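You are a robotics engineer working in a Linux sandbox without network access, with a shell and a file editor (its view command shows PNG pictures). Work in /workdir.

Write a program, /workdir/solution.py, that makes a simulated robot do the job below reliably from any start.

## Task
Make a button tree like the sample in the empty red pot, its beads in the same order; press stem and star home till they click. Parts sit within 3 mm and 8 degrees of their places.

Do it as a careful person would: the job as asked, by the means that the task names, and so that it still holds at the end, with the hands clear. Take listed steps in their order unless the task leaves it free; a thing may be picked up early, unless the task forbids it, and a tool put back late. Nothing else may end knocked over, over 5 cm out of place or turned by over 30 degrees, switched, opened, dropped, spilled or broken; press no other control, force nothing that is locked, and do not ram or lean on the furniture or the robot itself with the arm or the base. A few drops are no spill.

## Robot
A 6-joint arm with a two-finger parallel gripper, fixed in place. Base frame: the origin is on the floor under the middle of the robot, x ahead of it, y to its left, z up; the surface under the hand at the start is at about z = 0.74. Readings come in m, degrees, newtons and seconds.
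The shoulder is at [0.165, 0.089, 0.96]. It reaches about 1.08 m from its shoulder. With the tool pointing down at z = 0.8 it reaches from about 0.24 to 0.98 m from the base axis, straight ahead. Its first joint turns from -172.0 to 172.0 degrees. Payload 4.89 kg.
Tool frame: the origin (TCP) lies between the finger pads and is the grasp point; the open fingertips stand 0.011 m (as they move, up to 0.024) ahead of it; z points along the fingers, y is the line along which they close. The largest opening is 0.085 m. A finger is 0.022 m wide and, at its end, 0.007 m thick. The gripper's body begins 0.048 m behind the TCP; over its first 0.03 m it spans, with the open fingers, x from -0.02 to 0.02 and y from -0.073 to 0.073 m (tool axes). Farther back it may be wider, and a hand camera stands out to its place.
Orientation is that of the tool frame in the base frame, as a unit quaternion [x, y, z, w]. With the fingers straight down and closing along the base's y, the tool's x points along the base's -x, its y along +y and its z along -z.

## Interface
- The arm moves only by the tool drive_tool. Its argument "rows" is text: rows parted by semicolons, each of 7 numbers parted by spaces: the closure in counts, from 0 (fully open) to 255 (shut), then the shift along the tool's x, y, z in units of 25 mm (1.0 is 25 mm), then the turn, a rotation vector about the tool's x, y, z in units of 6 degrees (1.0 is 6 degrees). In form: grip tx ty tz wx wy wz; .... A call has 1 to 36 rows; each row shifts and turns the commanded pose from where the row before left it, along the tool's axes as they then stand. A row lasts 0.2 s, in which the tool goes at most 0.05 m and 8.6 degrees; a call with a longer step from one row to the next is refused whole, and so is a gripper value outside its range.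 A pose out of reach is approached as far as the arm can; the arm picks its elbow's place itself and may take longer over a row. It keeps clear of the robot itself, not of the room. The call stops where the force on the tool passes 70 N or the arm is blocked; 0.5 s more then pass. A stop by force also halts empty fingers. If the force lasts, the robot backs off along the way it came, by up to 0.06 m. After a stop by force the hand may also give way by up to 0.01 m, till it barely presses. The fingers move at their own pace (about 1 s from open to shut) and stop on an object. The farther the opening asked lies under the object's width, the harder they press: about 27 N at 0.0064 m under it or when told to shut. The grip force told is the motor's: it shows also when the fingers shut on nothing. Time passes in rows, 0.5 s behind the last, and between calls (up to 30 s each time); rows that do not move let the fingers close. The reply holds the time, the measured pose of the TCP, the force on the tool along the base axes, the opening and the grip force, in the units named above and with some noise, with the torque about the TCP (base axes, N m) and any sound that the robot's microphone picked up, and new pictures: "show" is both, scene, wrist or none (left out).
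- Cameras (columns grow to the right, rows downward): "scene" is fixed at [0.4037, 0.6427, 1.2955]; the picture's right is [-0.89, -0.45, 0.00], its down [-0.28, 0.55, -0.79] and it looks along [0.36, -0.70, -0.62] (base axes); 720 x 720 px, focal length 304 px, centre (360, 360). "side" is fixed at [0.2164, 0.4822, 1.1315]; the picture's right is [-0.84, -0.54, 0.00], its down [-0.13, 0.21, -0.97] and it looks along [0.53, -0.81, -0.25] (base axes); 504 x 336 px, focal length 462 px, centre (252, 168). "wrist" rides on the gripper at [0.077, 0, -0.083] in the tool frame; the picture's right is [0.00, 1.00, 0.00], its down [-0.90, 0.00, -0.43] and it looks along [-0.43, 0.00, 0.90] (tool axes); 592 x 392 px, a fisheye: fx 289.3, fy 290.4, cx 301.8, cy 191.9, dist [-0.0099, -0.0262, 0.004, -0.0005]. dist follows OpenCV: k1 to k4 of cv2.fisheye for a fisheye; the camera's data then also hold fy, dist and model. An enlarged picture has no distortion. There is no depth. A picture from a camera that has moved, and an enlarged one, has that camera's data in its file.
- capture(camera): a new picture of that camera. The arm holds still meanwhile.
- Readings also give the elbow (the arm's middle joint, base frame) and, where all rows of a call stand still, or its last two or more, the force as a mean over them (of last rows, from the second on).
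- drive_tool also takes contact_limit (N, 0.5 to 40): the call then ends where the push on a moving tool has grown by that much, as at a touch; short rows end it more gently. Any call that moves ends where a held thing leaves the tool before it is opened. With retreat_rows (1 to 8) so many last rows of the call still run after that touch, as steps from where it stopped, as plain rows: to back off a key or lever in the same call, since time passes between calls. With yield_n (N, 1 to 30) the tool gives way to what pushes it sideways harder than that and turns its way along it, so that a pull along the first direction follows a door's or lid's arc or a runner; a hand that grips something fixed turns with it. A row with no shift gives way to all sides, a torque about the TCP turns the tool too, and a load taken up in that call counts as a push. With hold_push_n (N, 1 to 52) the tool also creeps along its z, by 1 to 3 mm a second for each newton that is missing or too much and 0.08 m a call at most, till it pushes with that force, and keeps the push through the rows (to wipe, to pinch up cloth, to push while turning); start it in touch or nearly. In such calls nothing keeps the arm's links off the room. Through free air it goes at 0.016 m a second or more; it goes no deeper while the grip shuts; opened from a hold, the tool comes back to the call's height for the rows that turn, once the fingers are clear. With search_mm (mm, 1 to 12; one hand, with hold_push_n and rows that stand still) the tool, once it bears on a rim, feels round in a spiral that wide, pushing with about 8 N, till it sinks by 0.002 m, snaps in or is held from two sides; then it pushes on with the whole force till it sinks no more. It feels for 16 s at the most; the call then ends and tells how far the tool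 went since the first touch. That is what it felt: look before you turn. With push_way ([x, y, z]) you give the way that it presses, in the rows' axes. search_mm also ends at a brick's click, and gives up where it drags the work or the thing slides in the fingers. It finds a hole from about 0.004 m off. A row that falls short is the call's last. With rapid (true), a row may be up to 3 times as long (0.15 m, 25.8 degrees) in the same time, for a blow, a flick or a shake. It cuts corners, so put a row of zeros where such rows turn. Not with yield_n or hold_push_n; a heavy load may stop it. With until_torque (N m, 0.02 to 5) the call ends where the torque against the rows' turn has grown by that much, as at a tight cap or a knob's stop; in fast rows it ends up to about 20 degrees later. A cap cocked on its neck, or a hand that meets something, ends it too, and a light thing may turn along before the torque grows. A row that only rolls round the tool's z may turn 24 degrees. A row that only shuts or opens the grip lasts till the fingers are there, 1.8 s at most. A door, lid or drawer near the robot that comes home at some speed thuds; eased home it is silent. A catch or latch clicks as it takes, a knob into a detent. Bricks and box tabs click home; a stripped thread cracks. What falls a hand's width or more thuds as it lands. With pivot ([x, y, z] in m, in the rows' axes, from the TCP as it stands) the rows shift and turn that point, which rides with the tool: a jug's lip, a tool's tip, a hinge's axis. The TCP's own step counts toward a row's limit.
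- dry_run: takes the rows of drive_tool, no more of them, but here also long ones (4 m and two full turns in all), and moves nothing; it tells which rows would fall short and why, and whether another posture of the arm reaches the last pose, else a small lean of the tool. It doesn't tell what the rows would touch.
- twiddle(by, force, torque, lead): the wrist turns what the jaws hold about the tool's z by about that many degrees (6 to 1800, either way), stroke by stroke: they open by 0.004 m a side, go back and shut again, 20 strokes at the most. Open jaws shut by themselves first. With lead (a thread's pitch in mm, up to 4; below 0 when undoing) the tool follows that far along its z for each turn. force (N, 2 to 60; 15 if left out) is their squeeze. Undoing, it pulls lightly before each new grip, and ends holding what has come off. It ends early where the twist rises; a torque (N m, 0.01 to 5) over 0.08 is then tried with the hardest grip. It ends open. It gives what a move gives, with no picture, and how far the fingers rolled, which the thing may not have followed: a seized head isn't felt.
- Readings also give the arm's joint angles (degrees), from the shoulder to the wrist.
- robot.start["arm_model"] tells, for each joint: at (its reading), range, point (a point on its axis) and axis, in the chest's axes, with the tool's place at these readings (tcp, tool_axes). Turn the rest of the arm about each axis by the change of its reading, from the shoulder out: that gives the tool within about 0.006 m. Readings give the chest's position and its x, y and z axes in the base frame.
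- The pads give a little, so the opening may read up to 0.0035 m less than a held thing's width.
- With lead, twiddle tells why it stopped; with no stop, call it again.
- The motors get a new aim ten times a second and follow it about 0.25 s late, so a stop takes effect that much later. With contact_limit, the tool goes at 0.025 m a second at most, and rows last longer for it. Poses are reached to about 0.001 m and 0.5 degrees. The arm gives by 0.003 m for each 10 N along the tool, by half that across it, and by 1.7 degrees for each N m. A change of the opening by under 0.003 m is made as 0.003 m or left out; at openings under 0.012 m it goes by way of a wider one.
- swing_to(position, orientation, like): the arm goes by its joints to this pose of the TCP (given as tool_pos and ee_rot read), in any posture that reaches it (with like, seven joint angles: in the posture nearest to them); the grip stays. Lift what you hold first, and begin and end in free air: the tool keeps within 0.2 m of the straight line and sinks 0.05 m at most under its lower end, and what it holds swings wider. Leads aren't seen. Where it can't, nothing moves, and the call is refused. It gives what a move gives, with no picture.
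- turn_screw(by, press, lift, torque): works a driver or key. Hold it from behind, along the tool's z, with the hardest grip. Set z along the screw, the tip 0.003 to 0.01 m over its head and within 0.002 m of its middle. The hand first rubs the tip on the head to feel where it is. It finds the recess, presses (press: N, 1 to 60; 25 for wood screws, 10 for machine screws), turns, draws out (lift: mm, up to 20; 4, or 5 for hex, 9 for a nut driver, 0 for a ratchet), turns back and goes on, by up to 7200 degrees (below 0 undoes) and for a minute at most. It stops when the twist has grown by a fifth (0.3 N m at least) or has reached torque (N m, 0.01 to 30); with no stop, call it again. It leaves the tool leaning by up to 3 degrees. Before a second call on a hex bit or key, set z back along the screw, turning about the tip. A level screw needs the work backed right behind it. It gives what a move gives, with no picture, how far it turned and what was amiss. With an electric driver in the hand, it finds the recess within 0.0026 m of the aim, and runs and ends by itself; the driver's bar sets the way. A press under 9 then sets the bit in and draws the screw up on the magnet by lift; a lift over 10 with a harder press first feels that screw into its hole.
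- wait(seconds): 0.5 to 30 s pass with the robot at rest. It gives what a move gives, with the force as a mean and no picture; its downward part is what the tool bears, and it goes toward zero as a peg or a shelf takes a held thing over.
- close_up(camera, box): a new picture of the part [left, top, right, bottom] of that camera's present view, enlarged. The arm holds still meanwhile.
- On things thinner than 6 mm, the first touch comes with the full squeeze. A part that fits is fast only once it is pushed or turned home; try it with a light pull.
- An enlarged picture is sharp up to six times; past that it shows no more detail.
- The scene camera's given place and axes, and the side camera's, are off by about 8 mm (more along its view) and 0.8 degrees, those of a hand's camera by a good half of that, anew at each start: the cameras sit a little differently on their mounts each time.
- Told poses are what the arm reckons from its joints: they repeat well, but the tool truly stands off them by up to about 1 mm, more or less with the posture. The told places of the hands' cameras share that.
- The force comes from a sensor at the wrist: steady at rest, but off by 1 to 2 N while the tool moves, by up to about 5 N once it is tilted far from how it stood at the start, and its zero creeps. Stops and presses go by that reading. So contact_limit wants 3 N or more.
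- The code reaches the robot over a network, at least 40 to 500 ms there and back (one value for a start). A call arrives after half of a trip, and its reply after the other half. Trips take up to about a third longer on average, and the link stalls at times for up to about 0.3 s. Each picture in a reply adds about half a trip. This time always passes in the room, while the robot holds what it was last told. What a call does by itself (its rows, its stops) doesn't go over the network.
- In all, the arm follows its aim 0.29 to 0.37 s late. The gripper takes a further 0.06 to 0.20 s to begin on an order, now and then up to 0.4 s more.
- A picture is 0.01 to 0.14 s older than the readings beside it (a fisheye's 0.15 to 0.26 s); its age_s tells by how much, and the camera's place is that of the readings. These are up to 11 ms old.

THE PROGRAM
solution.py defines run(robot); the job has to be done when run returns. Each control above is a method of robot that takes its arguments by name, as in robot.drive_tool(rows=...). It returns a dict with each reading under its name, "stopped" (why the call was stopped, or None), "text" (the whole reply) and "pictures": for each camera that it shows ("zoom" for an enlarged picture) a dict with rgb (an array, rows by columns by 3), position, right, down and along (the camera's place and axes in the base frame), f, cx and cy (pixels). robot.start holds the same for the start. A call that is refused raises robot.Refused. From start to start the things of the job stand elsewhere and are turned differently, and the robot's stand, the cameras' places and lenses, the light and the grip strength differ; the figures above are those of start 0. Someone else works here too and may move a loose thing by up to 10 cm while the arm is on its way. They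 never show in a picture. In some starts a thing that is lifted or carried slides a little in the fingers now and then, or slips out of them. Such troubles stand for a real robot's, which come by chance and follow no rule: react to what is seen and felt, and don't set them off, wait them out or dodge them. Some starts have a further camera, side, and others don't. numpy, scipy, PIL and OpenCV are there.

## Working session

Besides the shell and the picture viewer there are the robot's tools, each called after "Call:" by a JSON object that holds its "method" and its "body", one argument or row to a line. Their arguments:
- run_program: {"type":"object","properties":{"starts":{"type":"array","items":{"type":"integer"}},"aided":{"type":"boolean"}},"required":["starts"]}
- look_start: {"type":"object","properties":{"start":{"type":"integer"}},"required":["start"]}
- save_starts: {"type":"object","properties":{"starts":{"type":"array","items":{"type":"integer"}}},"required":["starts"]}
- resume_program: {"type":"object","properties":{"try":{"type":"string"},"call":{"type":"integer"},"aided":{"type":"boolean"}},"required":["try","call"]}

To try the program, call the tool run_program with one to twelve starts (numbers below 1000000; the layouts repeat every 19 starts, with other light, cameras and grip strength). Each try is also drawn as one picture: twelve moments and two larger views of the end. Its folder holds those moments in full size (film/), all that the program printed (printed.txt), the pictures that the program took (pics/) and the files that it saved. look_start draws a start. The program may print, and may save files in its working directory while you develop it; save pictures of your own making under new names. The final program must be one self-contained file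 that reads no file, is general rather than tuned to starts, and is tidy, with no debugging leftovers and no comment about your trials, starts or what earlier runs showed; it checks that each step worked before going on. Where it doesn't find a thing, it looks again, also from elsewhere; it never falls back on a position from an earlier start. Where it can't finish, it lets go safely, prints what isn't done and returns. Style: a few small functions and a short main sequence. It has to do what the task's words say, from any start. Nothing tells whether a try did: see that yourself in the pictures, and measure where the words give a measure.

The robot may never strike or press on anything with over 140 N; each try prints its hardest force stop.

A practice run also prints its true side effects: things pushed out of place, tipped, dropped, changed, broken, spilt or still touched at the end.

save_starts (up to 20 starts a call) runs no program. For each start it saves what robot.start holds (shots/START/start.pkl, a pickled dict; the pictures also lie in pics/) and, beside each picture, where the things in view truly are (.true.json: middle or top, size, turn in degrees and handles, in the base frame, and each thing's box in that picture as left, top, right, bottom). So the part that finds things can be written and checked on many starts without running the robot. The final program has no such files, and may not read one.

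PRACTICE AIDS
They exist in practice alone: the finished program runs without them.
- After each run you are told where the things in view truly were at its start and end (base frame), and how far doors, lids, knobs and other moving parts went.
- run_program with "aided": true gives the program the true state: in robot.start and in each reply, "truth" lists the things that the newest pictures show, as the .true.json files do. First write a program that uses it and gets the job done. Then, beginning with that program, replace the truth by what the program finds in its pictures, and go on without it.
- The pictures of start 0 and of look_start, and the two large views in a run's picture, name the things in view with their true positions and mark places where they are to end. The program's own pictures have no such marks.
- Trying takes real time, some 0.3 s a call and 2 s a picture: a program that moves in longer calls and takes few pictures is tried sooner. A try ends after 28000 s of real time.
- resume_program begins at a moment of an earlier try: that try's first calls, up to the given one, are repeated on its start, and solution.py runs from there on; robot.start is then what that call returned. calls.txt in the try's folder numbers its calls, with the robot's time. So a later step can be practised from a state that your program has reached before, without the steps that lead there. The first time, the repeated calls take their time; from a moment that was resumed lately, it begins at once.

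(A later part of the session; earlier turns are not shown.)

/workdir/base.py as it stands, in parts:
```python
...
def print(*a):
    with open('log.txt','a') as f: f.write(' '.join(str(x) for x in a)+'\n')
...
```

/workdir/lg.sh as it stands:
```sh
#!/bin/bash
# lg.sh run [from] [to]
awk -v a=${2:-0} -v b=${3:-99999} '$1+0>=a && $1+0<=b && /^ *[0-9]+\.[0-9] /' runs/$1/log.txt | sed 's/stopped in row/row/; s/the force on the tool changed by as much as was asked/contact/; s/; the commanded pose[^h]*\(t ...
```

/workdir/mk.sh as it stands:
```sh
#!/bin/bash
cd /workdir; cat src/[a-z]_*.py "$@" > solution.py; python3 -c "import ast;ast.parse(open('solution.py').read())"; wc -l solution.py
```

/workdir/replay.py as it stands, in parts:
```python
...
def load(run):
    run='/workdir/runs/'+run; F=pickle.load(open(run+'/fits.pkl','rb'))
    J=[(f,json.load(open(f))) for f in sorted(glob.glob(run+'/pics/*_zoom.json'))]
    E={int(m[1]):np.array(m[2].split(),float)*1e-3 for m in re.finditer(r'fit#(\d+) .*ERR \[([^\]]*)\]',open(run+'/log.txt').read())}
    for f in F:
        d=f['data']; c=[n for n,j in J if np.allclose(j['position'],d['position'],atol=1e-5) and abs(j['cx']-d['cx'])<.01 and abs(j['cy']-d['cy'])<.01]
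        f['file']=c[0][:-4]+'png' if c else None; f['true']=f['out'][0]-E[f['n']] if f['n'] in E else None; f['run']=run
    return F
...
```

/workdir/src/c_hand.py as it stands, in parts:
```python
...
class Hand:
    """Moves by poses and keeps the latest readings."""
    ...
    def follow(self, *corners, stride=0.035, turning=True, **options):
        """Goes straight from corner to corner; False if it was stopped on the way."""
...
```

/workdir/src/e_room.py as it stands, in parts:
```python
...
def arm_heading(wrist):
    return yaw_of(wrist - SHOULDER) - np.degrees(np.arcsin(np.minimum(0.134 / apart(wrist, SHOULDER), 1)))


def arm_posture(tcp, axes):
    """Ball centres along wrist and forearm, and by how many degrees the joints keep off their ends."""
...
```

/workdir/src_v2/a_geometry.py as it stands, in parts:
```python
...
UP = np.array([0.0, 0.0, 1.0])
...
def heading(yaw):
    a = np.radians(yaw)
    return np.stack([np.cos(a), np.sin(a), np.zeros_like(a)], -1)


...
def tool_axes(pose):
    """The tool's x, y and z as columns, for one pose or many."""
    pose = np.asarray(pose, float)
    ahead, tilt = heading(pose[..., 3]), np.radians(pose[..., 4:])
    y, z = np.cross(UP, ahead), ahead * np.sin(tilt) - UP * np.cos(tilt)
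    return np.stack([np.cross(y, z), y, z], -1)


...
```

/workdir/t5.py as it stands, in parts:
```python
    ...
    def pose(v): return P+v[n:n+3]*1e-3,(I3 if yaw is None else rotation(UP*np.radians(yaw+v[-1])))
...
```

```bash
cd /workdir && for r in 017_start9 017_start10 017_start11 017_start12 017_start13; do echo == $r; ./lg.sh $r | awk '/add \(.stem/{f=1} /add \(.reel/{f=0} f' | grep -E "foot off|POT|STEM|stop|Failed" | cut -c1-150 | tail -14; done
```

```text
== 017_start9
 159.1 fit#76 STEM m=0.53 at [ 0.8209 -0.4792 0.839 ] moved [0.7 0.2 0. ] ax [0. 0.] ERR [-1.1 -2.2 0. ] tilt 0
 173.9 fit#77 POT m=0.74 at [ 0.4811 -0.1373 0.763 ] moved [-0.4 -0.4 0. ] ax [0. 0.] ERR [-1.9 -2.3 0. ] tilt 0
 176.9 fit#78 STEM m=0.74 at [ 0.48 -0.1373 0.8962] moved [-0.7 -0.5 -1. ] ax [0.5 0.9] ERR [-0. -0.3 -0.8] tilt 0
 180.7 -> foot off [ 0.2 -0.7 -0.7] F [0.03 0.81 1.22]
 183.6 -> foot off [-0.1 0.3 0.4] F [-0.01 0.45 1.01]
 185.5 stop: row 7: contact heard None F [ 0.5 0.6 -0.5] pose [ 0.4768 -0.1417 0.9512 50.2615 15.7863] gap 0.008
 185.5 -> foot off [ 0. -0.3 6.7] F [ 0.5 0.6 -0.5]
 190.0 stop: row 20: contact heard snap F [0.1 1.5 2.1] pose [ 0.4773 -0.1418 0.9383 50.4056 15.8963] gap 0.008
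 190.0 -> foot off [ 0.9 -0.3 7.8] F [0.1 1.5 2.1]
 198.2 fit#79 STEM m=0.58 at [ 0.4795 -0.1371 0.8546] moved [-1.6 0.2 -0.4] ax [0. 0.] ERR [-2.5 -1.1 -0.4] tilt 1
== 017_start10
 201.6 fit#86 STEM m=0.55 at [ 0.749 -0.3997 0.839 ] moved [0.3 0.4 0. ] ax [0. 0.] ERR [-0. 0.3 0. ] tilt 0
 216.1 fit#87 POT m=0.63 at [ 0.8384 -0.208 0.763 ] moved [-0. -0.1 0. ] ax [0. 0.] ERR [-0.6 -0. 0. ] tilt 0
 219.6 fit#88 STEM m=0.65 at [ 0.8395 -0.2084 0.8952] moved [ 0.6 -0.7 -1.9] ax [-0.1 0.2] ERR [ 0.5 -0.4 -1.8] tilt 0
 224.2 -> foot off [0.4 0.2 1.1] F [ 0.1 -0.02 1.16]
 227.7 -> foot off [ 0.1 -0.1 -0.6] F [ 0.2 -0.37 1.4 ]
 230.7 -> foot off [0.2 0. 1.2] F [-0.18 0.09 4.02]
 235.2 stop: row 19: contact heard snap F [-0.64 0.06 14.35] pose [ 0.8325 -0.2072 0.9373 -0.0211 10.5549] gap 0.0076
 235.2 -> foot off [ 0.5 -0.8 6.8] F [-0.64 0.06 14.35]
 244.8 fit#89 STEM m=0.49 at [ 0.8365 -0.2078 0.8569] moved [-1.9 0.2 1.9] ax [0. 0.] ERR [-1.5 0.2 -0.1] tilt 1
== 017_start11
 161.8 fit#78 STEM m=0.55 at [ 0.7656 -0.2773 0.839 ] moved [-0.2 0.1 0. ] ax [0. 0.] ERR [0.6 1.7 0. ] tilt 0
 175.8 fit#79 POT m=0.67 at [ 0.6415 -0.0377 0.763 ] moved [0. 0.2 0. ] ax [0. 0.] ERR [0.5 1.3 0. ] tilt 0
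 179.0 fit#80 STEM m=0.71 at [ 0.6431 -0.0364 0.8966] moved [ 1.3 0.5 -0.2] ax [ 0.4 -0.2] ERR [ 1.1 0.6 -0.4] tilt 0
 183.0 -> foot off [-0.5 0.4 -0.5] F [-0.52 0.09 -0.28]
 185.9 -> foot off [-0.2 -0. 0.8] F [-0.02 0.35 -0.39]
 188.4 stop: row 9: contact heard None F [ 0.6 -0.3 -0.5] pose [ 0.634 -0.0377 0.9455 -0.1252 11.1362] gap 0.008
 188.4 -> foot off [0.1 0.1 2. ] F [ 0.6 -0.3 -0.5]
 192.2 stop: row 16: contact heard snap F [0.4 0. 0.7] pose [ 0.6348 -0.0384 0.9382 -0.1252 11.1362] gap 0.008
 192.2 -> foot off [ 0.9 -0.6 8.7] F [0.4 0. 0.7]
 200.5 fit#81 STEM m=0.57 at [ 0.6391 -0.0369 0.8559] moved [-2.3 0.8 0.9] ax [0. 0.] ERR [-0.9 2.1 0.9] tilt 1
== 017_start12
 155.3 fit#80 STEM m=0.59 at [ 0.7529 -0.2909 0.839 ] moved [0.2 0.2 0. ] ax [0. 0.] ERR [-0.1 0.1 0. ] tilt 0
 168.2 fit#81 POT m=0.77 at [ 0.7305 -0.177 0.763 ] moved [-0.1 0.5 0. ] ax [0. 0.] ERR [-1.5 -0. 0. ] tilt 0
 171.3 fit#82 STEM m=0.68 at [ 0.731 -0.1784 0.8961] moved [ 0.3 0. -0.6] ax [0.1 0. ] ERR [ 0. -0.4 0.1] tilt 0
 175.2 -> foot off [ 0.1 0. -0.2] F [-0.13 -0.77 0.35]
 178.2 -> foot off [ 0.2 0. -0.2] F [-1.09 0.22 0.19]
 180.5 stop: row 8: contact heard None F [ 0. -0.4 0.9] pose [ 0.7304 -0.1772 0.9432 -0.1144 -0.2291] gap 0.008
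 180.5 -> foot off [ 0.2 -0.4 2.1] F [ 0. -0.4 0.9]
 184.7 stop: row 18: contact heard snap F [0.2 0.2 1.6] pose [ 0.7312 -0.1775 0.9355 -0.1146 0.0001] gap 0.008
 184.7 -> foot off [ 1.7 -0.7 8.4] F [0.2 0.2 1.6]
 193.8 fit#83 STEM m=0.56 at [ 0.7304 -0.1778 0.8556] moved [-0.2 -0.8 0.6] ax [0. 0.] ERR [-1.6 -0.8 0.6] tilt 0
== 017_start13
 208.4 fit#83 STEM m=0.55 at [ 0.8305 -0.291 0.839 ] moved [ 0.3 -0.2 0. ] ax [0. 0.] ERR [-0.5 -1. 0. ] tilt 0
 222.0 fit#84 POT m=0.75 at [ 0.6926 -0.1441 0.763 ] moved [-0.1 0. 0. ] ax [0. 0.] ERR [-1.4 -0.1 0. ] tilt 0
 225.1 fit#85 STEM m=0.68 at [ 0.6928 -0.1455 0.8979] moved [ 0. -0.5 0.1] ax [-0. 0.] ERR [-1.2 -0.5 -0.1] tilt 0
 229.1 -> foot off [0.6 0.2 0.7] F [0.24 0.07 0.49]
 232.3 -> foot off [ 0. 0.4 -0.7] F [-0.12 0.04 1.46]
 234.9 stop: row 10: contact heard None F [-0.08 -0.07 5.26] pose [ 0.6934 -0.1425 0.9432 0.0002 -0.1146] gap 0.0075
 234.9 -> foot off [-0.2 0. 2.1] F [-0.08 -0.07 5.26]
 238.8 stop: row 16: contact heard snap F [0.9 0.1 1.6] pose [ 0.6943 -0.143 0.9357 -0. 0. ] gap 0.0075
 238.8 -> foot off [ 1. -0.5 8.6] F [0.9 0.1 1.6]
 247.9 fit#86 STEM m=0.55 at [ 0.6918 -0.1428 0.8564] moved [-0.7 1.3 1.4] ax [0. 0.] ERR [-2.2 0.2 1.4] tilt 0
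```

```bash
cd /workdir && ./lg.sh 017_start13 | grep -n -B9 -m2 "pick Failed" | cut -c1-170; echo; ./lg.sh 017_start12 | grep -n -B6 -A12 -m1 "pick Failed" | cut -c1-170
```

```text
263- 455.1 -> foot off [0.5 0.6 0.1] F [0.23 0.4 0.96]
264- 455.1 lower [ 0.6926 -0.1441 0.8785] 0.003 call 195
265- 460.9 -> foot off [-0.6 0.6 0.4] F [0.07 0.36 0.78]
266- 465.4 sits_on ('bead', ([ 0.7913, -0.3902, 0.748 ])) call 198
267- 465.4 go [ 0.6593 -0.1441 0.97 0. 30. ] call 198
268- 468.9 fit#106 BEAD m=0.50 at [ 0.6897 -0.1437 0.8577] moved [-2.8 0.4 3.7] ax [0. 0.] ERR [-5.3 -0.7 3.7] tilt 0
269- 468.9 add ('button', ([ 0.8188, -0.0458, 0.7445])) call 200
270- 470.8 go [ 0.8188 -0.0458 0.8037 0. 0. ] call 201
271- 476.1 fit#107 B43 m=0.73 at [ 0.8192 -0.0458 0.7445] moved [ 0.4 -0. 0. ] ax [0. 0.] ERR [-0.8 -0.8 -0.5] tilt 0
272: 483.9 !!! pick Failed: the fingers missed the button
--
299- 512.3 fit#121 B43 m=0.19 at [ 0.8174 -0.0456 0.7615] moved [-0.1 4.4 0. ] ax [-55. -16.] ERR [-2.6 -0.6 16.5] tilt 0
300- 512.3 fit#122 B43 m=0.12 at [ 0.8075 -0.0609 0.7615] moved [-10. -10.9 0. ] ax [-17. -54.7] ERR [-12.5 -15.9 16.5] tilt 0
301- 512.3 fit#123 B43 m=0.13 at [ 0.8221 -0.0641 0.7615] moved [ 4.6 -14.1 0. ] ax [-14.9 -55.3] ERR [ 2.1 -19.1 16.5] tilt 0
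302- 512.3 fit#124 B43 m=0.14 at [ 0.8234 -0.0538 0.7615] moved [ 5.9 -3.8 0. ] ax [ 19.3 -54. ] ERR [ 3.4 -8.8 16.5] tilt 0
303- 512.3 fit#125 B43 m=0.20 at [ 0.8168 -0.0489 0.7615] moved [-0.7 1.1 0. ] ax [ 52.5 -23. ] ERR [-3.2 -3.9 16.5] tilt 0
304- 512.3 fit#126 B43 m=0.75 at [ 0.8188 -0.0459 0.7445] moved [1.3 4.1 0. ] ax [0. 0.] ERR [-1.2 -0.9 -0.5] tilt 0
305- 512.3 -> button [0.18 0.53 0.29] [0. 0. 1.]
306- 518.1 go [ 0.8188 -0.0459 0.8037 0. 0. ] call 222
307- 521.7 fit#127 B43 m=0.67 at [ 0.8191 -0.0456 0.7445] moved [0.4 0.3 0. ] ax [0. 0.] ERR [-0.9 -0.6 -0.5] tilt 0
308: 529.7 !!! pick Failed: the fingers missed the button

160- 190.4 sits_on ('stem', ([ 0.7529, -0.2909, 0.839 ])) call 81
161- 190.4 go [ 0.7068 -0.177 1.0585 0. 25. ] call 81
162- 193.8 fit#83 STEM m=0.56 at [ 0.7304 -0.1778 0.8556] moved [-0.2 -0.8 0.6] ax [0. 0.] ERR [-1.6 -0.8 0.6] tilt 0
163- 193.8 add ('reel', ([ 0.8339, -0.2289, 0.753 ])) call 83
164- 195.7 go [ 0.8339 -0.2289 0.8187 60. 0. ] call 84
165- 200.5 fit#84 REEL m=0.76 at [ 0.8338 -0.2288 0.753 ] moved [-0.1 0.1 0. ] ax [0. 0.] ERR [-1.2 0.2 0. ] tilt 0
166: 210.2 !!! pick Failed: the fingers missed the reel
167- 210.2 sits_on ('reel', ([ 0.8338, -0.2288, 0.753 ])) call 91
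168- 210.2 go [ 0.7139 -0.2058 0.92 60. 30. ] call 91
169- 215.2 fit#85 REEL m=0.00 at [ 0.7324 -0.1767 0.7983] moved [ 1.9 0.4 -0.7] ax [0. 0.] ERR [-113.6 -30.7 45.3] tilt 0
170- 215.2 -> NOT ON
171- 215.2 find_again ('reel', ([ 0.8338, -0.2288, 0.753 ])) call 93
172- 215.2 survey call 93
173- 215.2 go [ 0.5 0. 1.18 0. 15. ] call 93
174- 220.3 go [ 0.5896 -0.033 1.1231 0. -10. ] call 95
175- 223.4 go [ 0.5896 -0.2645 1.1231 0. -10. ] call 97
176- 227.2 go [ 0.7985 -0.2645 1.1206 0. 0. ] call 99
177- 230.7 go [ 0.8319 -0.033 1.1233 0. -5. ] call 101
178- 234.5 -> [ 0.243 -0.497] [1.039 0.604] [ 0.7079 -0.1487 0.74 ]
```

```bash
cd /workdir && for r in 017_start9 017_start11 017_start12; do echo == $r; ./lg.sh $r | awk '/add \(.star/{f=1} /check_tree/{f=0} f' | grep -E "foot off|POT|STEM|STAR|stop|Failed" | cut -c1-150 | tail -9; done; ./lg.sh 017_start11 | grep "STEM" | tail -14 | cut -c1-150; sed -n 200,208p runs/017_start13/calls.txt; grep -n -B1 -A0 "drive_tool" runs/017_start10/calls.txt | awk '$2>225 && $2<245'
```

```text
== 017_start9
 676.5 fit#124 STAR m=0.58 at [ 0.7676 -0.4787 0.7862] moved [-0.4 -0.6 0. ] ax [0. 0.] ERR [-1.4 -2.7 0.2] tilt 0
 690.0 fit#125 STEM m=0.53 at [ 0.4812 -0.1372 0.855 ] moved [0.2 0.1 0. ] ax [0.1 0.2] ERR [-1.8 -1.2 0. ] tilt 0
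 692.7 fit#126 STAR m=0.59 at [ 0.4792 -0.1376 0.9831] moved [-2.1 -0.9 -3.8] ax [1.7 0.9] ERR [ 0.2 -1.6 -1.9] tilt 0
 696.4 -> foot off [-0.1 0. -0. ] F [0.08 0.84 1.5 ]
 699.3 -> foot off [ 0. 0. -0.] F [0.12 0.88 1.43]
 700.8 -> foot off [0.4 0.4 0.2] F [0.11 0.85 1.5 ]
 705.1 stop: None heard snap F [-0.41 1.66 18.77] pose [ 0.4789 -0.1368 0.9837 -0.2279 11.8201] gap 0.0099
 705.1 -> foot off [ 1.1 -0.5 7.5] F [-0.41 1.66 18.77]
 713.9 fit#127 STAR m=0.65 at [ 0.4799 -0.1372 0.9595] moved [-1.2 0.1 1.5] ax [0.2 0.4] ERR [-2.1 -1.2 1.5] tilt 0
== 017_start11
 679.6 fit#126 STAR m=0.58 at [ 0.7149 -0.2672 0.7862] moved [-0.2 -0.5 0. ] ax [0. 0.] ERR [0.9 0.8 0.2] tilt 0
 692.8 fit#127 STEM m=0.54 at [ 0.6413 -0.0375 0.855 ] moved [-0.2 0.2 0. ] ax [ 0.2 -0. ] ERR [0.3 1.5 0. ] tilt 0
 696.1 fit#128 STAR m=0.62 at [ 0.6418 -0.0365 0.987 ] moved [-0.2 0.4 0.3] ax [ 0.4 -0. ] ERR [ 0.8 0.5 -0. ] tilt 0
 700.1 -> foot off [ 0.6 -0.3 -0.3] F [-0.03 -0.58 0.76]
 703.0 -> foot off [-0.4 -0.3 -0.4] F [-0.61 -0.09 0.54]
 704.5 -> foot off [-0.2 -0.2 -0.2] F [-0.7 -0.09 0.51]
 708.5 stop: row 16: contact heard snap F [-0.99 0.4 18.14] pose [ 0.6441 -0.0382 0.9803 0.0096 -4.8149] gap 0.0101
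 708.5 -> foot off [ 0.6 -0.3 9.3] F [-0.99 0.4 18.14]
 717.8 fit#129 STAR m=0.63 at [ 0.6412 -0.037 0.9628] moved [-0.3 0.7 4.8] ax [-0.1 0.3] ERR [-0.8 1. 1.8] tilt 0
== 017_start12
 728.1 fit#142 STAR m=0.66 at [ 0.7109 -0.3234 0.7862] moved [ 0.2 -0.5 0. ] ax [0. 0.] ERR [-1.1 -0.4 0.2] tilt 0
 741.5 fit#143 STEM m=0.47 at [ 0.7311 -0.1773 0.855 ] moved [ 0.6 -0.2 0. ] ax [ 0.1 -0. ] ERR [-0.9 -0.3 0. ] tilt 0
 744.4 fit#144 STAR m=0.64 at [ 0.7309 -0.1777 0.9876] moved [-0.8 -0.3 0.8] ax [-0.4 -1.1] ERR [-1.1 -0.7 0.6] tilt 1
 748.4 -> foot off [ 0. -0.5 0.1] F [ 0.01 -0.4 0.36]
 751.5 -> foot off [-0.4 0.2 0.1] F [-0.33 -0.34 -0.44]
 753.1 -> foot off [ 0.4 -0. 0.3] F [-0.37 -0.37 -0.42]
 756.9 stop: row 16: contact heard snap F [ 0.1 -0.3 0.9] pose [ 0.7325 -0.1771 0.9787 0.3438 -0.0007] gap 0.0099
 756.9 -> foot off [ 0.5 -0.1 9.5] F [ 0.1 -0.3 0.9]
 765.7 fit#145 STAR m=0.59 at [ 0.7306 -0.1775 0.9589] moved [ 0.1 -0.4 0.9] ax [ 0.1 -0.8] ERR [-1.4 -0.5 0.9] tilt 0
 179.0 fit#80 STEM m=0.71 at [ 0.6431 -0.0364 0.8966] moved [ 1.3 0.5 -0.2] ax [ 0.4 -0.2] ERR [ 1.1 0.6 -0.4] tilt 0
 200.5 fit#81 STEM m=0.57 at [ 0.6391 -0.0369 0.8559] moved [-2.3 0.8 0.9] ax [0. 0.] ERR [-0.9 2.1 0.9] tilt 1
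 219.7 fit#83 STEM m=0.55 at [ 0.6408 -0.0373 0.855 ] moved [-0.7 0.4 0. ] ax [-0.5 0.2] ERR [0.8 1.7 0. ] tilt 1
 264.1 fit#87 STEM m=0.59 at [ 0.6421 -0.0379 0.855 ] moved [ 0.6 -0.2 0. ] ax [0.2 0. ] ERR [1.1 1.1 0. ] tilt 0
 307.7 fit#91 STEM m=0.57 at [ 0.6415 -0.0384 0.855 ] moved [ 0.1 -0.7 0. ] ax [-0.1 -0.3] ERR [0.5 1.6 0. ] tilt 0
 352.1 fit#95 STEM m=0.62 at [ 0.6426 -0.0384 0.855 ] moved [ 1.1 -0.7 0. ] ax [ 0.2 -0.4] ERR [0.6 1.6 0. ] tilt 1
 396.7 fit#99 STEM m=0.60 at [ 0.6415 -0.0376 0.855 ] moved [0. 0.1 0. ] ax [-0. 0.2] ERR [0.5 1.4 0. ] tilt 0
 440.1 fit#103 STEM m=0.59 at [ 0.6414 -0.038 0.855 ] moved [-0. -0.4 0. ] ax [-0.2 0. ] ERR [0.4 1. 0. ] tilt 0
 483.6 fit#107 STEM m=0.58 at [ 0.6414 -0.038 0.855 ] moved [-0.1 -0.3 0. ] ax [-0.3 -0.1] ERR [0.4 1. 0. ] tilt 0
 528.2 fit#111 STEM m=0.61 at [ 0.6418 -0.0379 0.855 ] moved [ 0.4 -0.2 0. ] ax [ 0. -0.2] ERR [0.8 1.1 0. ] tilt 0
 569.9 fit#115 STEM m=0.58 at [ 0.641 -0.038 0.855] moved [-0.5 -0.3 0. ] ax [-0.2 -0.1] ERR [-0. 1. 0.] tilt 0
 611.9 fit#119 STEM m=0.58 at [ 0.6416 -0.0373 0.855 ] moved [0.1 0.4 0. ] ax [-0.3 0.3] ERR [0.6 1.7 0. ] tilt 0
 651.9 fit#123 STEM m=0.54 at [ 0.6412 -0.0375 0.855 ] moved [-0.3 0.2 0. ] ax [-0.3 0.2] ERR [0.2 1.5 0. ] tilt 0
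 692.8 fit#127 STEM m=0.54 at [ 0.6413 -0.0375 0.855 ] moved [-0.2 0.2 0. ] ax [ 0.2 -0. ] ERR [0.3 1.5 0. ] tilt 0
200 469.0 s close_up
201 470.8 s drive_tool
202 476.1 s drive_tool
203 476.2 s close_up
204 478.1 s drive_tool
205 481.1 s drive_tool
206 482.1 s drive_tool
207 483.9 s drive_tool
208 489.0 s drive_tool
88:88 227.7 s drive_tool
89:89 230.7 s drive_tool
90:90 235.2 s drive_tool
91:91 237.4 s drive_tool
92:92 238.9 s drive_tool
93:93 241.7 s drive_tool
94:94 244.8 s drive_tool
```

```bash
cd /workdir && cat > /tmp/probe.py <<'EOF'

def run(robot):
    print(robot.start['text'][:400])
    for c in (162,162,170,200):
        r=robot.drive_tool(rows=f"{c} 0 0 0 0 0 0"); print(c,r['time_s'],r['finger_gap'],r['grip_force'],r['stopped'])
EOF
./mk.sh /tmp/probe.py
```

```text
1224 solution.py
```

Call:
{"method": "resume_program", "body": {
  "try": "017_start13",
  "call": 206,
  "aided": true
}}

```text
start 13: the program ran to its end; ended at 493 s after 4 calls; force stops 0; side effects: tree medium is still touched; picture: runs/018_start13/film.png
truly, at the start (base frame, m): empty tree pot middle [0.748, -0.157, 0.763], turned -4.0 degrees; trunk reel middle [0.881, 0.019, 0.753], turned -82.0 degrees; largest tree button middle [0.652, -0.448, 0.745], turned -107.0 degrees; barrel bead middle [0.549, -0.22, 0.748], turned 43.0 degrees; large tree button middle [0.526, -0.38, 0.745], turned -73.0 degrees; barrel bead middle [0.792, -0.39, 0.748], turned 70.0 degrees; medium tree button middle [0.82, -0.045, 0.745], turned -173.0 degrees; barrel bead middle [0.831, -0.196, 0.748], turned 167.0 degrees; small tree button middle [0.568, -0.137, 0.744], turned -70.0 degrees; barrel bead middle [0.696, -0.272, 0.748], turned -87.0 degrees; smallest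 tree button middle [0.754, -0.032, 0.744], turned 57.0 degrees; barrel bead middle [0.64, -0.165, 0.748], turned -169.0 degrees; tree stem middle [0.831, -0.29, 0.839], turned -104.0 degrees; tree star middle [0.781, -0.278, 0.786], turned -104.0 degrees; stem holder middle [0.806, -0.284, 0.757], turned -104.0 degrees
truly, at the end (base frame, m): empty tree pot middle [0.694, -0.144, 0.763], turned 1.0 degrees; trunk reel middle [0.694, -0.144, 0.799], turned -93.0 degrees; largest tree button middle [0.694, -0.143, 0.816], turned -38.0 degrees; barrel bead middle [0.695, -0.144, 0.829], turned 23.0 degrees; large tree button middle [0.695, -0.144, 0.841], turned -72.0 degrees; barrel bead middle [0.695, -0.143, 0.854], turned 131.0 degrees; medium tree button middle [0.821, -0.037, 0.744], turned -173.0 degrees; barrel bead middle [0.831, -0.196, 0.748], turned 167.0 degrees; small tree button middle [0.568, -0.137, 0.744], turned -70.0 degrees; barrel bead middle [0.696, -0.272, 0.748], turned -87.0 degrees; smallest tree button middle [0.754, -0.032, 0.744], turned 57.0 degrees; barrel bead middle [0.64, -0.165, 0.748], turned -169.0 degrees; tree stem middle [0.694, -0.144, 0.855], turned -104.0 degrees; tree star middle [0.781, -0.278, 0.786], turned -104.0 degrees; sample button tree middle [0.907, -0.146, 0.859], turned -85.0 degrees; bead tin middle [0.995, -0.047, 0.759], turned -90.0 degrees
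time_s: 482.1
tool_pos: [0.8211, -0.0464, 0.77]
ee_rot: [0.0, 1.0, -0.003, 0.002]
wrist_force: [0.3, 0.5, 0.8]
mean force: [0.21, 0.6, 0.52]
wrist_torque: [-0.08, 0.03, 0.03]
finger_gap: 0.0588
grip_force: 0.0
joint angles: [-13.5, 50.2, 0.0, 74.1, 124.6, 90.2, -13.5]
elbow: [0.379, -0.0698, 1.232]
joints allow a turn about the tool's z of: [180.0, -160.0]
the forearm leant on something, up to 31 
162 484.8 0.0317 0.1 stopped in row 1: the held thing left the tool; the commanded pose is now the measured one
162 485.7 0.0312 0.0 None
170 487.4 0.0289 0.5 None
200 493.2 0.0192 1.2 None
```

```bash
cd /workdir && ls runs/018_start13/film runs/017_start13/film; python3 -c "
import pickle
s=pickle.load(open('shots/0/start.pkl','rb')); print(s['arm_model']); print(s.keys())"
```

```text
runs/017_start13/film:
00_0s.png
01_43s.png
02_78s.png
03_125s.png
04_163s.png
05_235s.png
06_293s.png
07_408s.png
08_508s.png
09_704s.png
10_827s.png
11_940s.png

runs/018_start13/film:
00_0s.png
01_31s.png
02_54s.png
03_85s.png
04_115s.png
05_142s.png
06_185s.png
07_222s.png
08_275s.png
09_348s.png
10_408s.png
11_493s.png
{'at': [-49.89, 11.92, 0.0, 96.45, 108.35, 89.94, -49.82], 'range': [[-170.0, 170.0], [-95.0, 112.0], [0.0, 0.0], [2.0, 164.0], [-66.0, 273.0], [-170.0, 170.0], [-175.0, 175.0]], 'point': [[0.06, 0.0, 0.0], [0.1655, 0.0889, 0.0], [0.1655, 0.0889, 0.0], [0.1219, -0.0626, 0.4158], [0.3616, -0.3471, 0.2923], [0.4587, -0.2653, 0.2923], [0.5232, -0.3417, 0.1922]], 'axis': [[0.0, 0.0, 1.0], [0.7648, 0.6443, 0.0], [0.0, 0.0, 0.0], [0.7648, 0.6443, 0.0], [-0.7648, -0.6443, 0.0], [-0.6443, 0.7648, 0.0004], [0.0005, 0.001, -1.0]], 'slides': [False, False, False, False, False, False, False], 'tcp': [0.5233, -0.3415, 0.0502], 'tool_axes': [[-1.0, 0.0011, -0.0005], [0.0011, 1.0, 0.001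], [0.0005, 0.001, -1.0]]}
dict_keys(['stopped', 'text', 'time_s', 'tool_pos', 'ee_rot', 'wrist_force', 'wrist_torque', 'finger_gap', 'grip_force', 'joint angles', 'elbow', 'chest position', 'chest axes', 'pictures', 'arm_model'])
```

View /workdir/runs/018_start13/film.png

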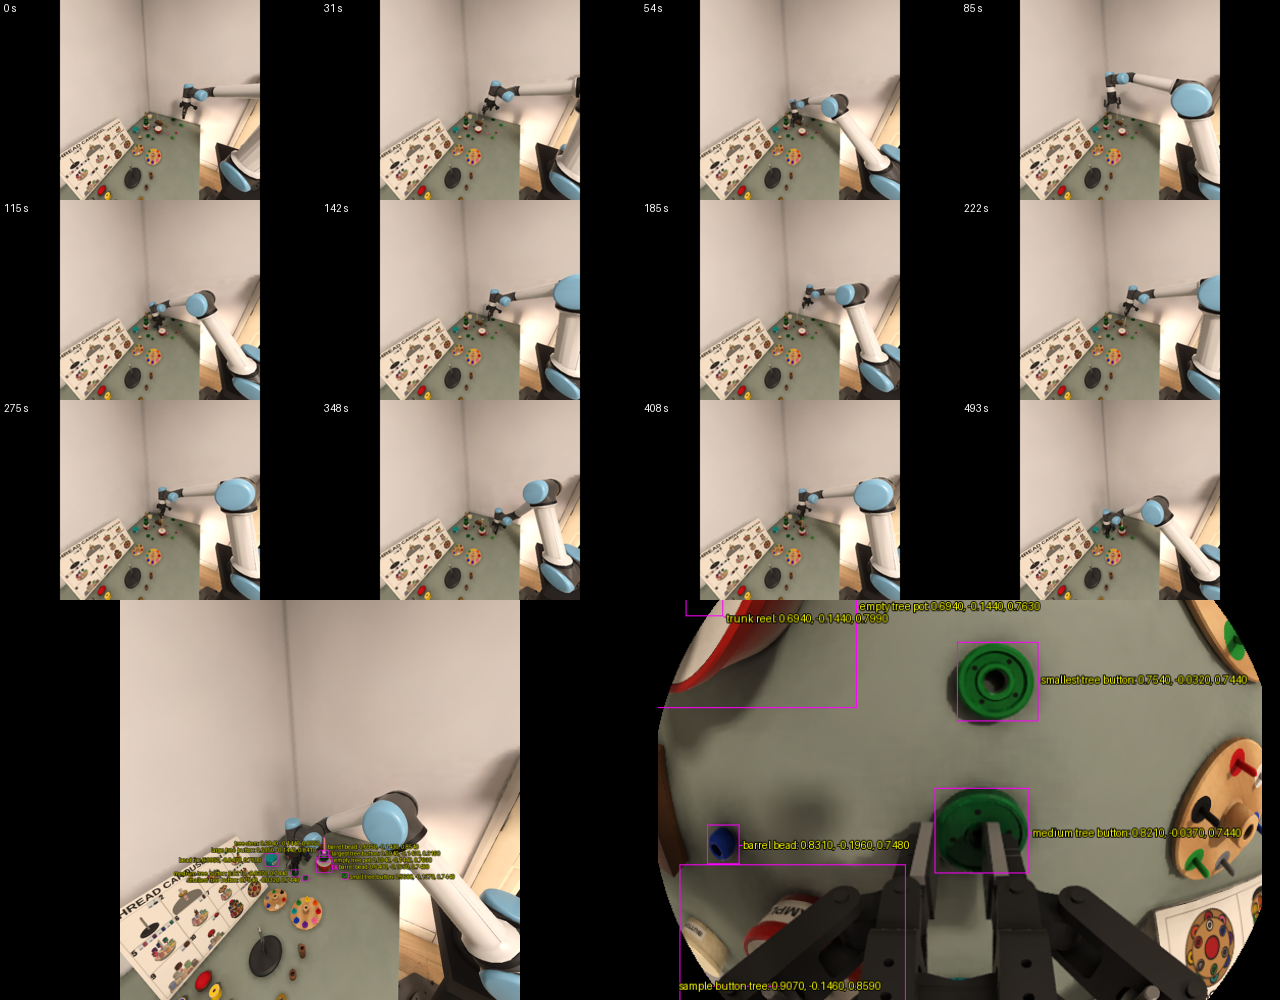

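```bash
cd /workdir && cat > /tmp/probe.py <<'EOF'

def run(robot):
    robot.start['pictures']={'wrist':robot.capture(camera='wrist')['pictures']['wrist']}
    hand=Hand(robot); last={}
    d=robot.drive_tool
    def spy(**k):
        r=d(**k); last['r']=r; return r
    class R: drive_tool=staticmethod(spy)
    hand.robot=R
    top=np.array([0.4825,-0.136,0.978])
    def pt(p,s,t,f):
        b,_=arm_posture(p[:3],tool_axes(p)); w=b[0]; link=(b[0]-b[1])/0.1; left=heading(arm_heading(w)+90)
        q=w-s*link-t*left
        return q+f*(b[-1]-q)
    for s,t,f in ((0.06,0,0),(0.1,0,0),(0.13,0,0),(0.1,-0.03,0),(0.1,0.06,0),(0.1,0.127,0),(0.1,0.16,0),(0.07,0.127,0),(0.1,0.127,0.15),(0.1,0.127,0.3)):
        p=np.array([0.6,-0.1,0.85,0,0.])
        for h in (0.105,):
            for _ in range(20): p[:3]+=0.7*(top+h*UP-pt(p,s,t,f))
        if p[2]<0.772: print('too low',s,t,f); continue
        hand.follow(np.r_[hand.pose[:2],1.03,0,0],np.r_[p[:2],1.03,0,0],p); res=None
        while p[2]>0.772:
            p[2]-=0.004; hand.follow(p,stride=0.002)
            tx=[l for l in last['r']['text'].split('\n') if 'lean' in l]
            if tx or hand.stopped or hand.pose[2]-p[2]>0.002: res=(tx,hand.stopped); break
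        print(s,t,f,'height over top',((pt(hand.pose,s,t,f)-top)*1e3).round(1),res)
    hand.follow(np.r_[hand.pose[:2],1.03,0,0])
EOF
./mk.sh /tmp/probe.py
```

```text
1245 solution.py
```

Call:
{"method": "resume_program", "body": {
  "try": "017_start9",
  "call": 314,
  "aided": true
}}

```text
start 9: the program ran to its end; ended at 986 s after 130 calls; force stops 0; side effects: none; picture: runs/019_start9/film.png
truly, at the start (base frame, m): empty tree pot middle [0.483, -0.135, 0.763], turned -106.0 degrees; trunk reel middle [0.871, -0.032, 0.753], turned -85.0 degrees; largest tree button middle [0.733, -0.192, 0.745], turned 161.0 degrees; barrel bead middle [0.557, -0.274, 0.748], turned -44.0 degrees; large tree button middle [0.646, -0.37, 0.745], turned -18.0 degrees; barrel bead middle [0.855, -0.095, 0.748], turned 33.0 degrees; medium tree button middle [0.619, -0.118, 0.745], turned -43.0 degrees; barrel bead middle [0.912, -0.364, 0.748], turned 46.0 degrees; small tree button middle [0.773, -0.08, 0.744], turned 156.0 degrees; barrel bead middle [0.809, -0.166, 0.748], turned 162.0 degrees; smallest tree button middle [0.605, -0.298, 0.744], turned 1.0 degrees; barrel bead middle [0.573, -0.445, 0.748], turned -71.0 degrees; tree stem middle [0.822, -0.477, 0.839], turned -91.0 degrees; tree star middle [0.77, -0.476, 0.786], turned -91.0 degrees
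truly, at the end (base frame, m): empty tree pot middle [0.483, -0.135, 0.763], turned -106.0 degrees; trunk reel middle [0.483, -0.135, 0.799], turned -74.0 degrees; largest tree button middle [0.483, -0.135, 0.816], turned -152.0 degrees; barrel bead middle [0.482, -0.135, 0.829], turned -14.0 degrees; large tree button middle [0.482, -0.135, 0.841], turned 19.0 degrees; barrel bead middle [0.482, -0.135, 0.853], turned 78.0 degrees; medium tree button middle [0.482, -0.136, 0.866], turned 6.0 degrees; barrel bead middle [0.482, -0.135, 0.878], turned 68.0 degrees; small tree button middle [0.482, -0.135, 0.891], turned -161.0 degrees; barrel bead middle [0.482, -0.136, 0.903], turned -158.0 degrees; smallest tree button middle [0.481, -0.136, 0.916], turned 40.0 degrees; barrel bead middle [0.481, -0.136, 0.928], turned -31.0 degrees; tree stem middle [0.482, -0.135, 0.855], turned 18.0 degrees; tree star middle [0.481, -0.135, 0.958], turned -1.0 degrees; large turntable middle [0.66, 0.068, 0.757], turned -65.0 degrees; small turntable middle [0.817, 0.081, 0.754], turned -130.0 degrees
0.06 0 0 height over top [-0.3 -0.3 60.2] ([], None)
0.1 0 0 height over top [-1.2 -0.8 38.6] (['the forearm leant on something, up to 25 N'], None)
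0.13 0 0 height over top [ 1.3 -0.5 38.6] (['the forearm leant on something, up to 11 N'], None)
0.1 -0.03 0 height over top [-0.6 -0.1 32.9] None
0.1 0.06 0 height over top [-1.   0.2 37.9] (['the forearm leant on something, up to 19 N'], None)
0.1 0.127 0 height over top [ 0.3  0.1 66.1] (['the forearm leant on something, up to 22 N'], None)
0.1 0.16 0 height over top [-0.3  0.3 58.9] (['the forearm leant on something, up to 23 N'], None)
0.07 0.127 0 height over top [-0.4 -0.4 63.5] (['the forearm leant on something, up to 27 N'], None)
0.1 0.127 0.15 height over top [ 1.8 -1.1 89.1] (['the forearm leant on something, up to 26 N'], None)
too low 0.1 0.127 0.3
```

```bash
cd /workdir && cat > /tmp/probe.py <<'EOF'

def run(robot):
    print(robot.start['text'][:700])
    r=robot.drive_tool(rows=f"0 0 0 -1 0 0 0",show='scene'); print([(t['name'],t['centre']) for t in r['truth'] if 'sample' in t['name']])
EOF
./mk.sh /tmp/probe.py; sed -n 85,92p runs/017_start12/calls.txt; ./lg.sh 017_start12 0 60 | grep POT | head -2
```

```text
1223 solution.py
85 200.5 s drive_tool
86 200.6 s close_up
87 202.5 s drive_tool
88 205.7 s drive_tool
89 207.1 s drive_tool
90 208.4 s drive_tool
91 210.2 s drive_tool
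92 215.2 s drive_tool
 25.4 fit#1 POT m=0.60 at [ 0.9327 -0.2142 0.7619] moved [ 7.7 3.3 -1.1] ax [0. 0.] ERR [200.7 -37.2 -1.1] tilt 0
 30.4 fit#2 POT m=0.86 at [ 0.7361 -0.1735 0.7615] moved [ 3.6 1.5 -1.5] ax [0. 0.] ERR [ 4.1 3.5 -1.5] tilt 0
```

Call:
{"method": "resume_program", "body": {
  "try": "017_start12",
  "call": 89,
  "aided": true
}}

```text
start 12: the program ran to its end; ended at 209 s after 1 calls; force stops 0; side effects: none; picture: runs/020_start12/film.png
truly, at the start (base frame, m): empty tree pot middle [0.732, -0.177, 0.763], turned 98.0 degrees; trunk reel middle [0.835, -0.229, 0.753], turned -13.0 degrees; largest tree button middle [0.776, -0.002, 0.745], turned -57.0 degrees; barrel bead middle [0.642, -0.168, 0.748], turned -140.0 degrees; large tree button middle [0.404, -0.267, 0.745], turned -82.0 degrees; barrel bead middle [0.53, -0.138, 0.748], turned 35.0 degrees; medium tree button middle [0.762, -0.415, 0.745], turned 174.0 degrees; barrel bead middle [0.703, -0.066, 0.748], turned -177.0 degrees; small tree button middle [0.529, -0.247, 0.744], turned -115.0 degrees; barrel bead middle [0.611, -0.247, 0.748], turned -25.0 degrees; smallest tree button middle [0.424, -0.389, 0.744], turned 1.0 degrees; barrel bead middle [0.576, -0.09, 0.748], turned -74.0 degrees; tree stem middle [0.753, -0.291, 0.839], turned -53.0 degrees; tree star middle [0.712, -0.322, 0.786], turned -53.0 degrees; large turntable middle [0.61, 0.118, 0.757], turned -65.0 degrees; stem holder middle [0.733, -0.306, 0.757], turned -53.0 degrees
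truly, at the end (base frame, m): empty tree pot middle [0.732, -0.177, 0.763], turned 98.0 degrees; trunk reel middle [0.846, -0.146, 0.753], turned 7.0 degrees; largest tree button middle [0.776, -0.002, 0.745], turned -57.0 degrees; barrel bead middle [0.642, -0.168, 0.748], turned -140.0 degrees; large tree button middle [0.404, -0.267, 0.745], turned -82.0 degrees; barrel bead middle [0.53, -0.138, 0.748], turned 35.0 degrees; medium tree button middle [0.762, -0.415, 0.745], turned 174.0 degrees; barrel bead middle [0.703, -0.066, 0.748], turned -177.0 degrees; small tree button middle [0.529, -0.247, 0.744], turned -115.0 degrees; barrel bead middle [0.611, -0.247, 0.748], turned -25.0 degrees; smallest tree button middle [0.424, -0.389, 0.744], turned 1.0 degrees; barrel bead middle [0.576, -0.09, 0.748], turned -74.0 degrees; tree stem middle [0.732, -0.177, 0.855], turned -51.0 degrees; tree star middle [0.712, -0.323, 0.786], turned -53.0 degrees; sample button tree middle [0.927, -0.217, 0.859], turned -81.0 degrees; stem holder middle [0.733, -0.307, 0.757], turned -53.0 degrees
time_s: 207.1
tool_pos: [0.8346, -0.2296, 0.7786]
ee_rot: [-0.502, 0.865, -0.003, 0.001]
wrist_force: [-0.3, 0.4, 0.2]
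mean force: [-0.33, 0.28, 0.1]
wrist_torque: [-0.07, -0.05, 0.0]
finger_gap: 0.0176
grip_force: 0.0
joint angles: [-26.0, 55.1, 0.0, 62.7, 118.1, 90.2, -86.2]
elbow: [0.376, -0.147, 1.2028]
joints allow a turn about the tool's z of: [260.0, -80.0]
chest position: [0.0, 0.0001, 0.96]
chest axes: [[1.0, 0.0, 0.0], [0.0, 1.0, 0.0], [0.0, 0.0, 1.0]]
[('sample button tree', [0.927, -0.217, 0.859])]
```

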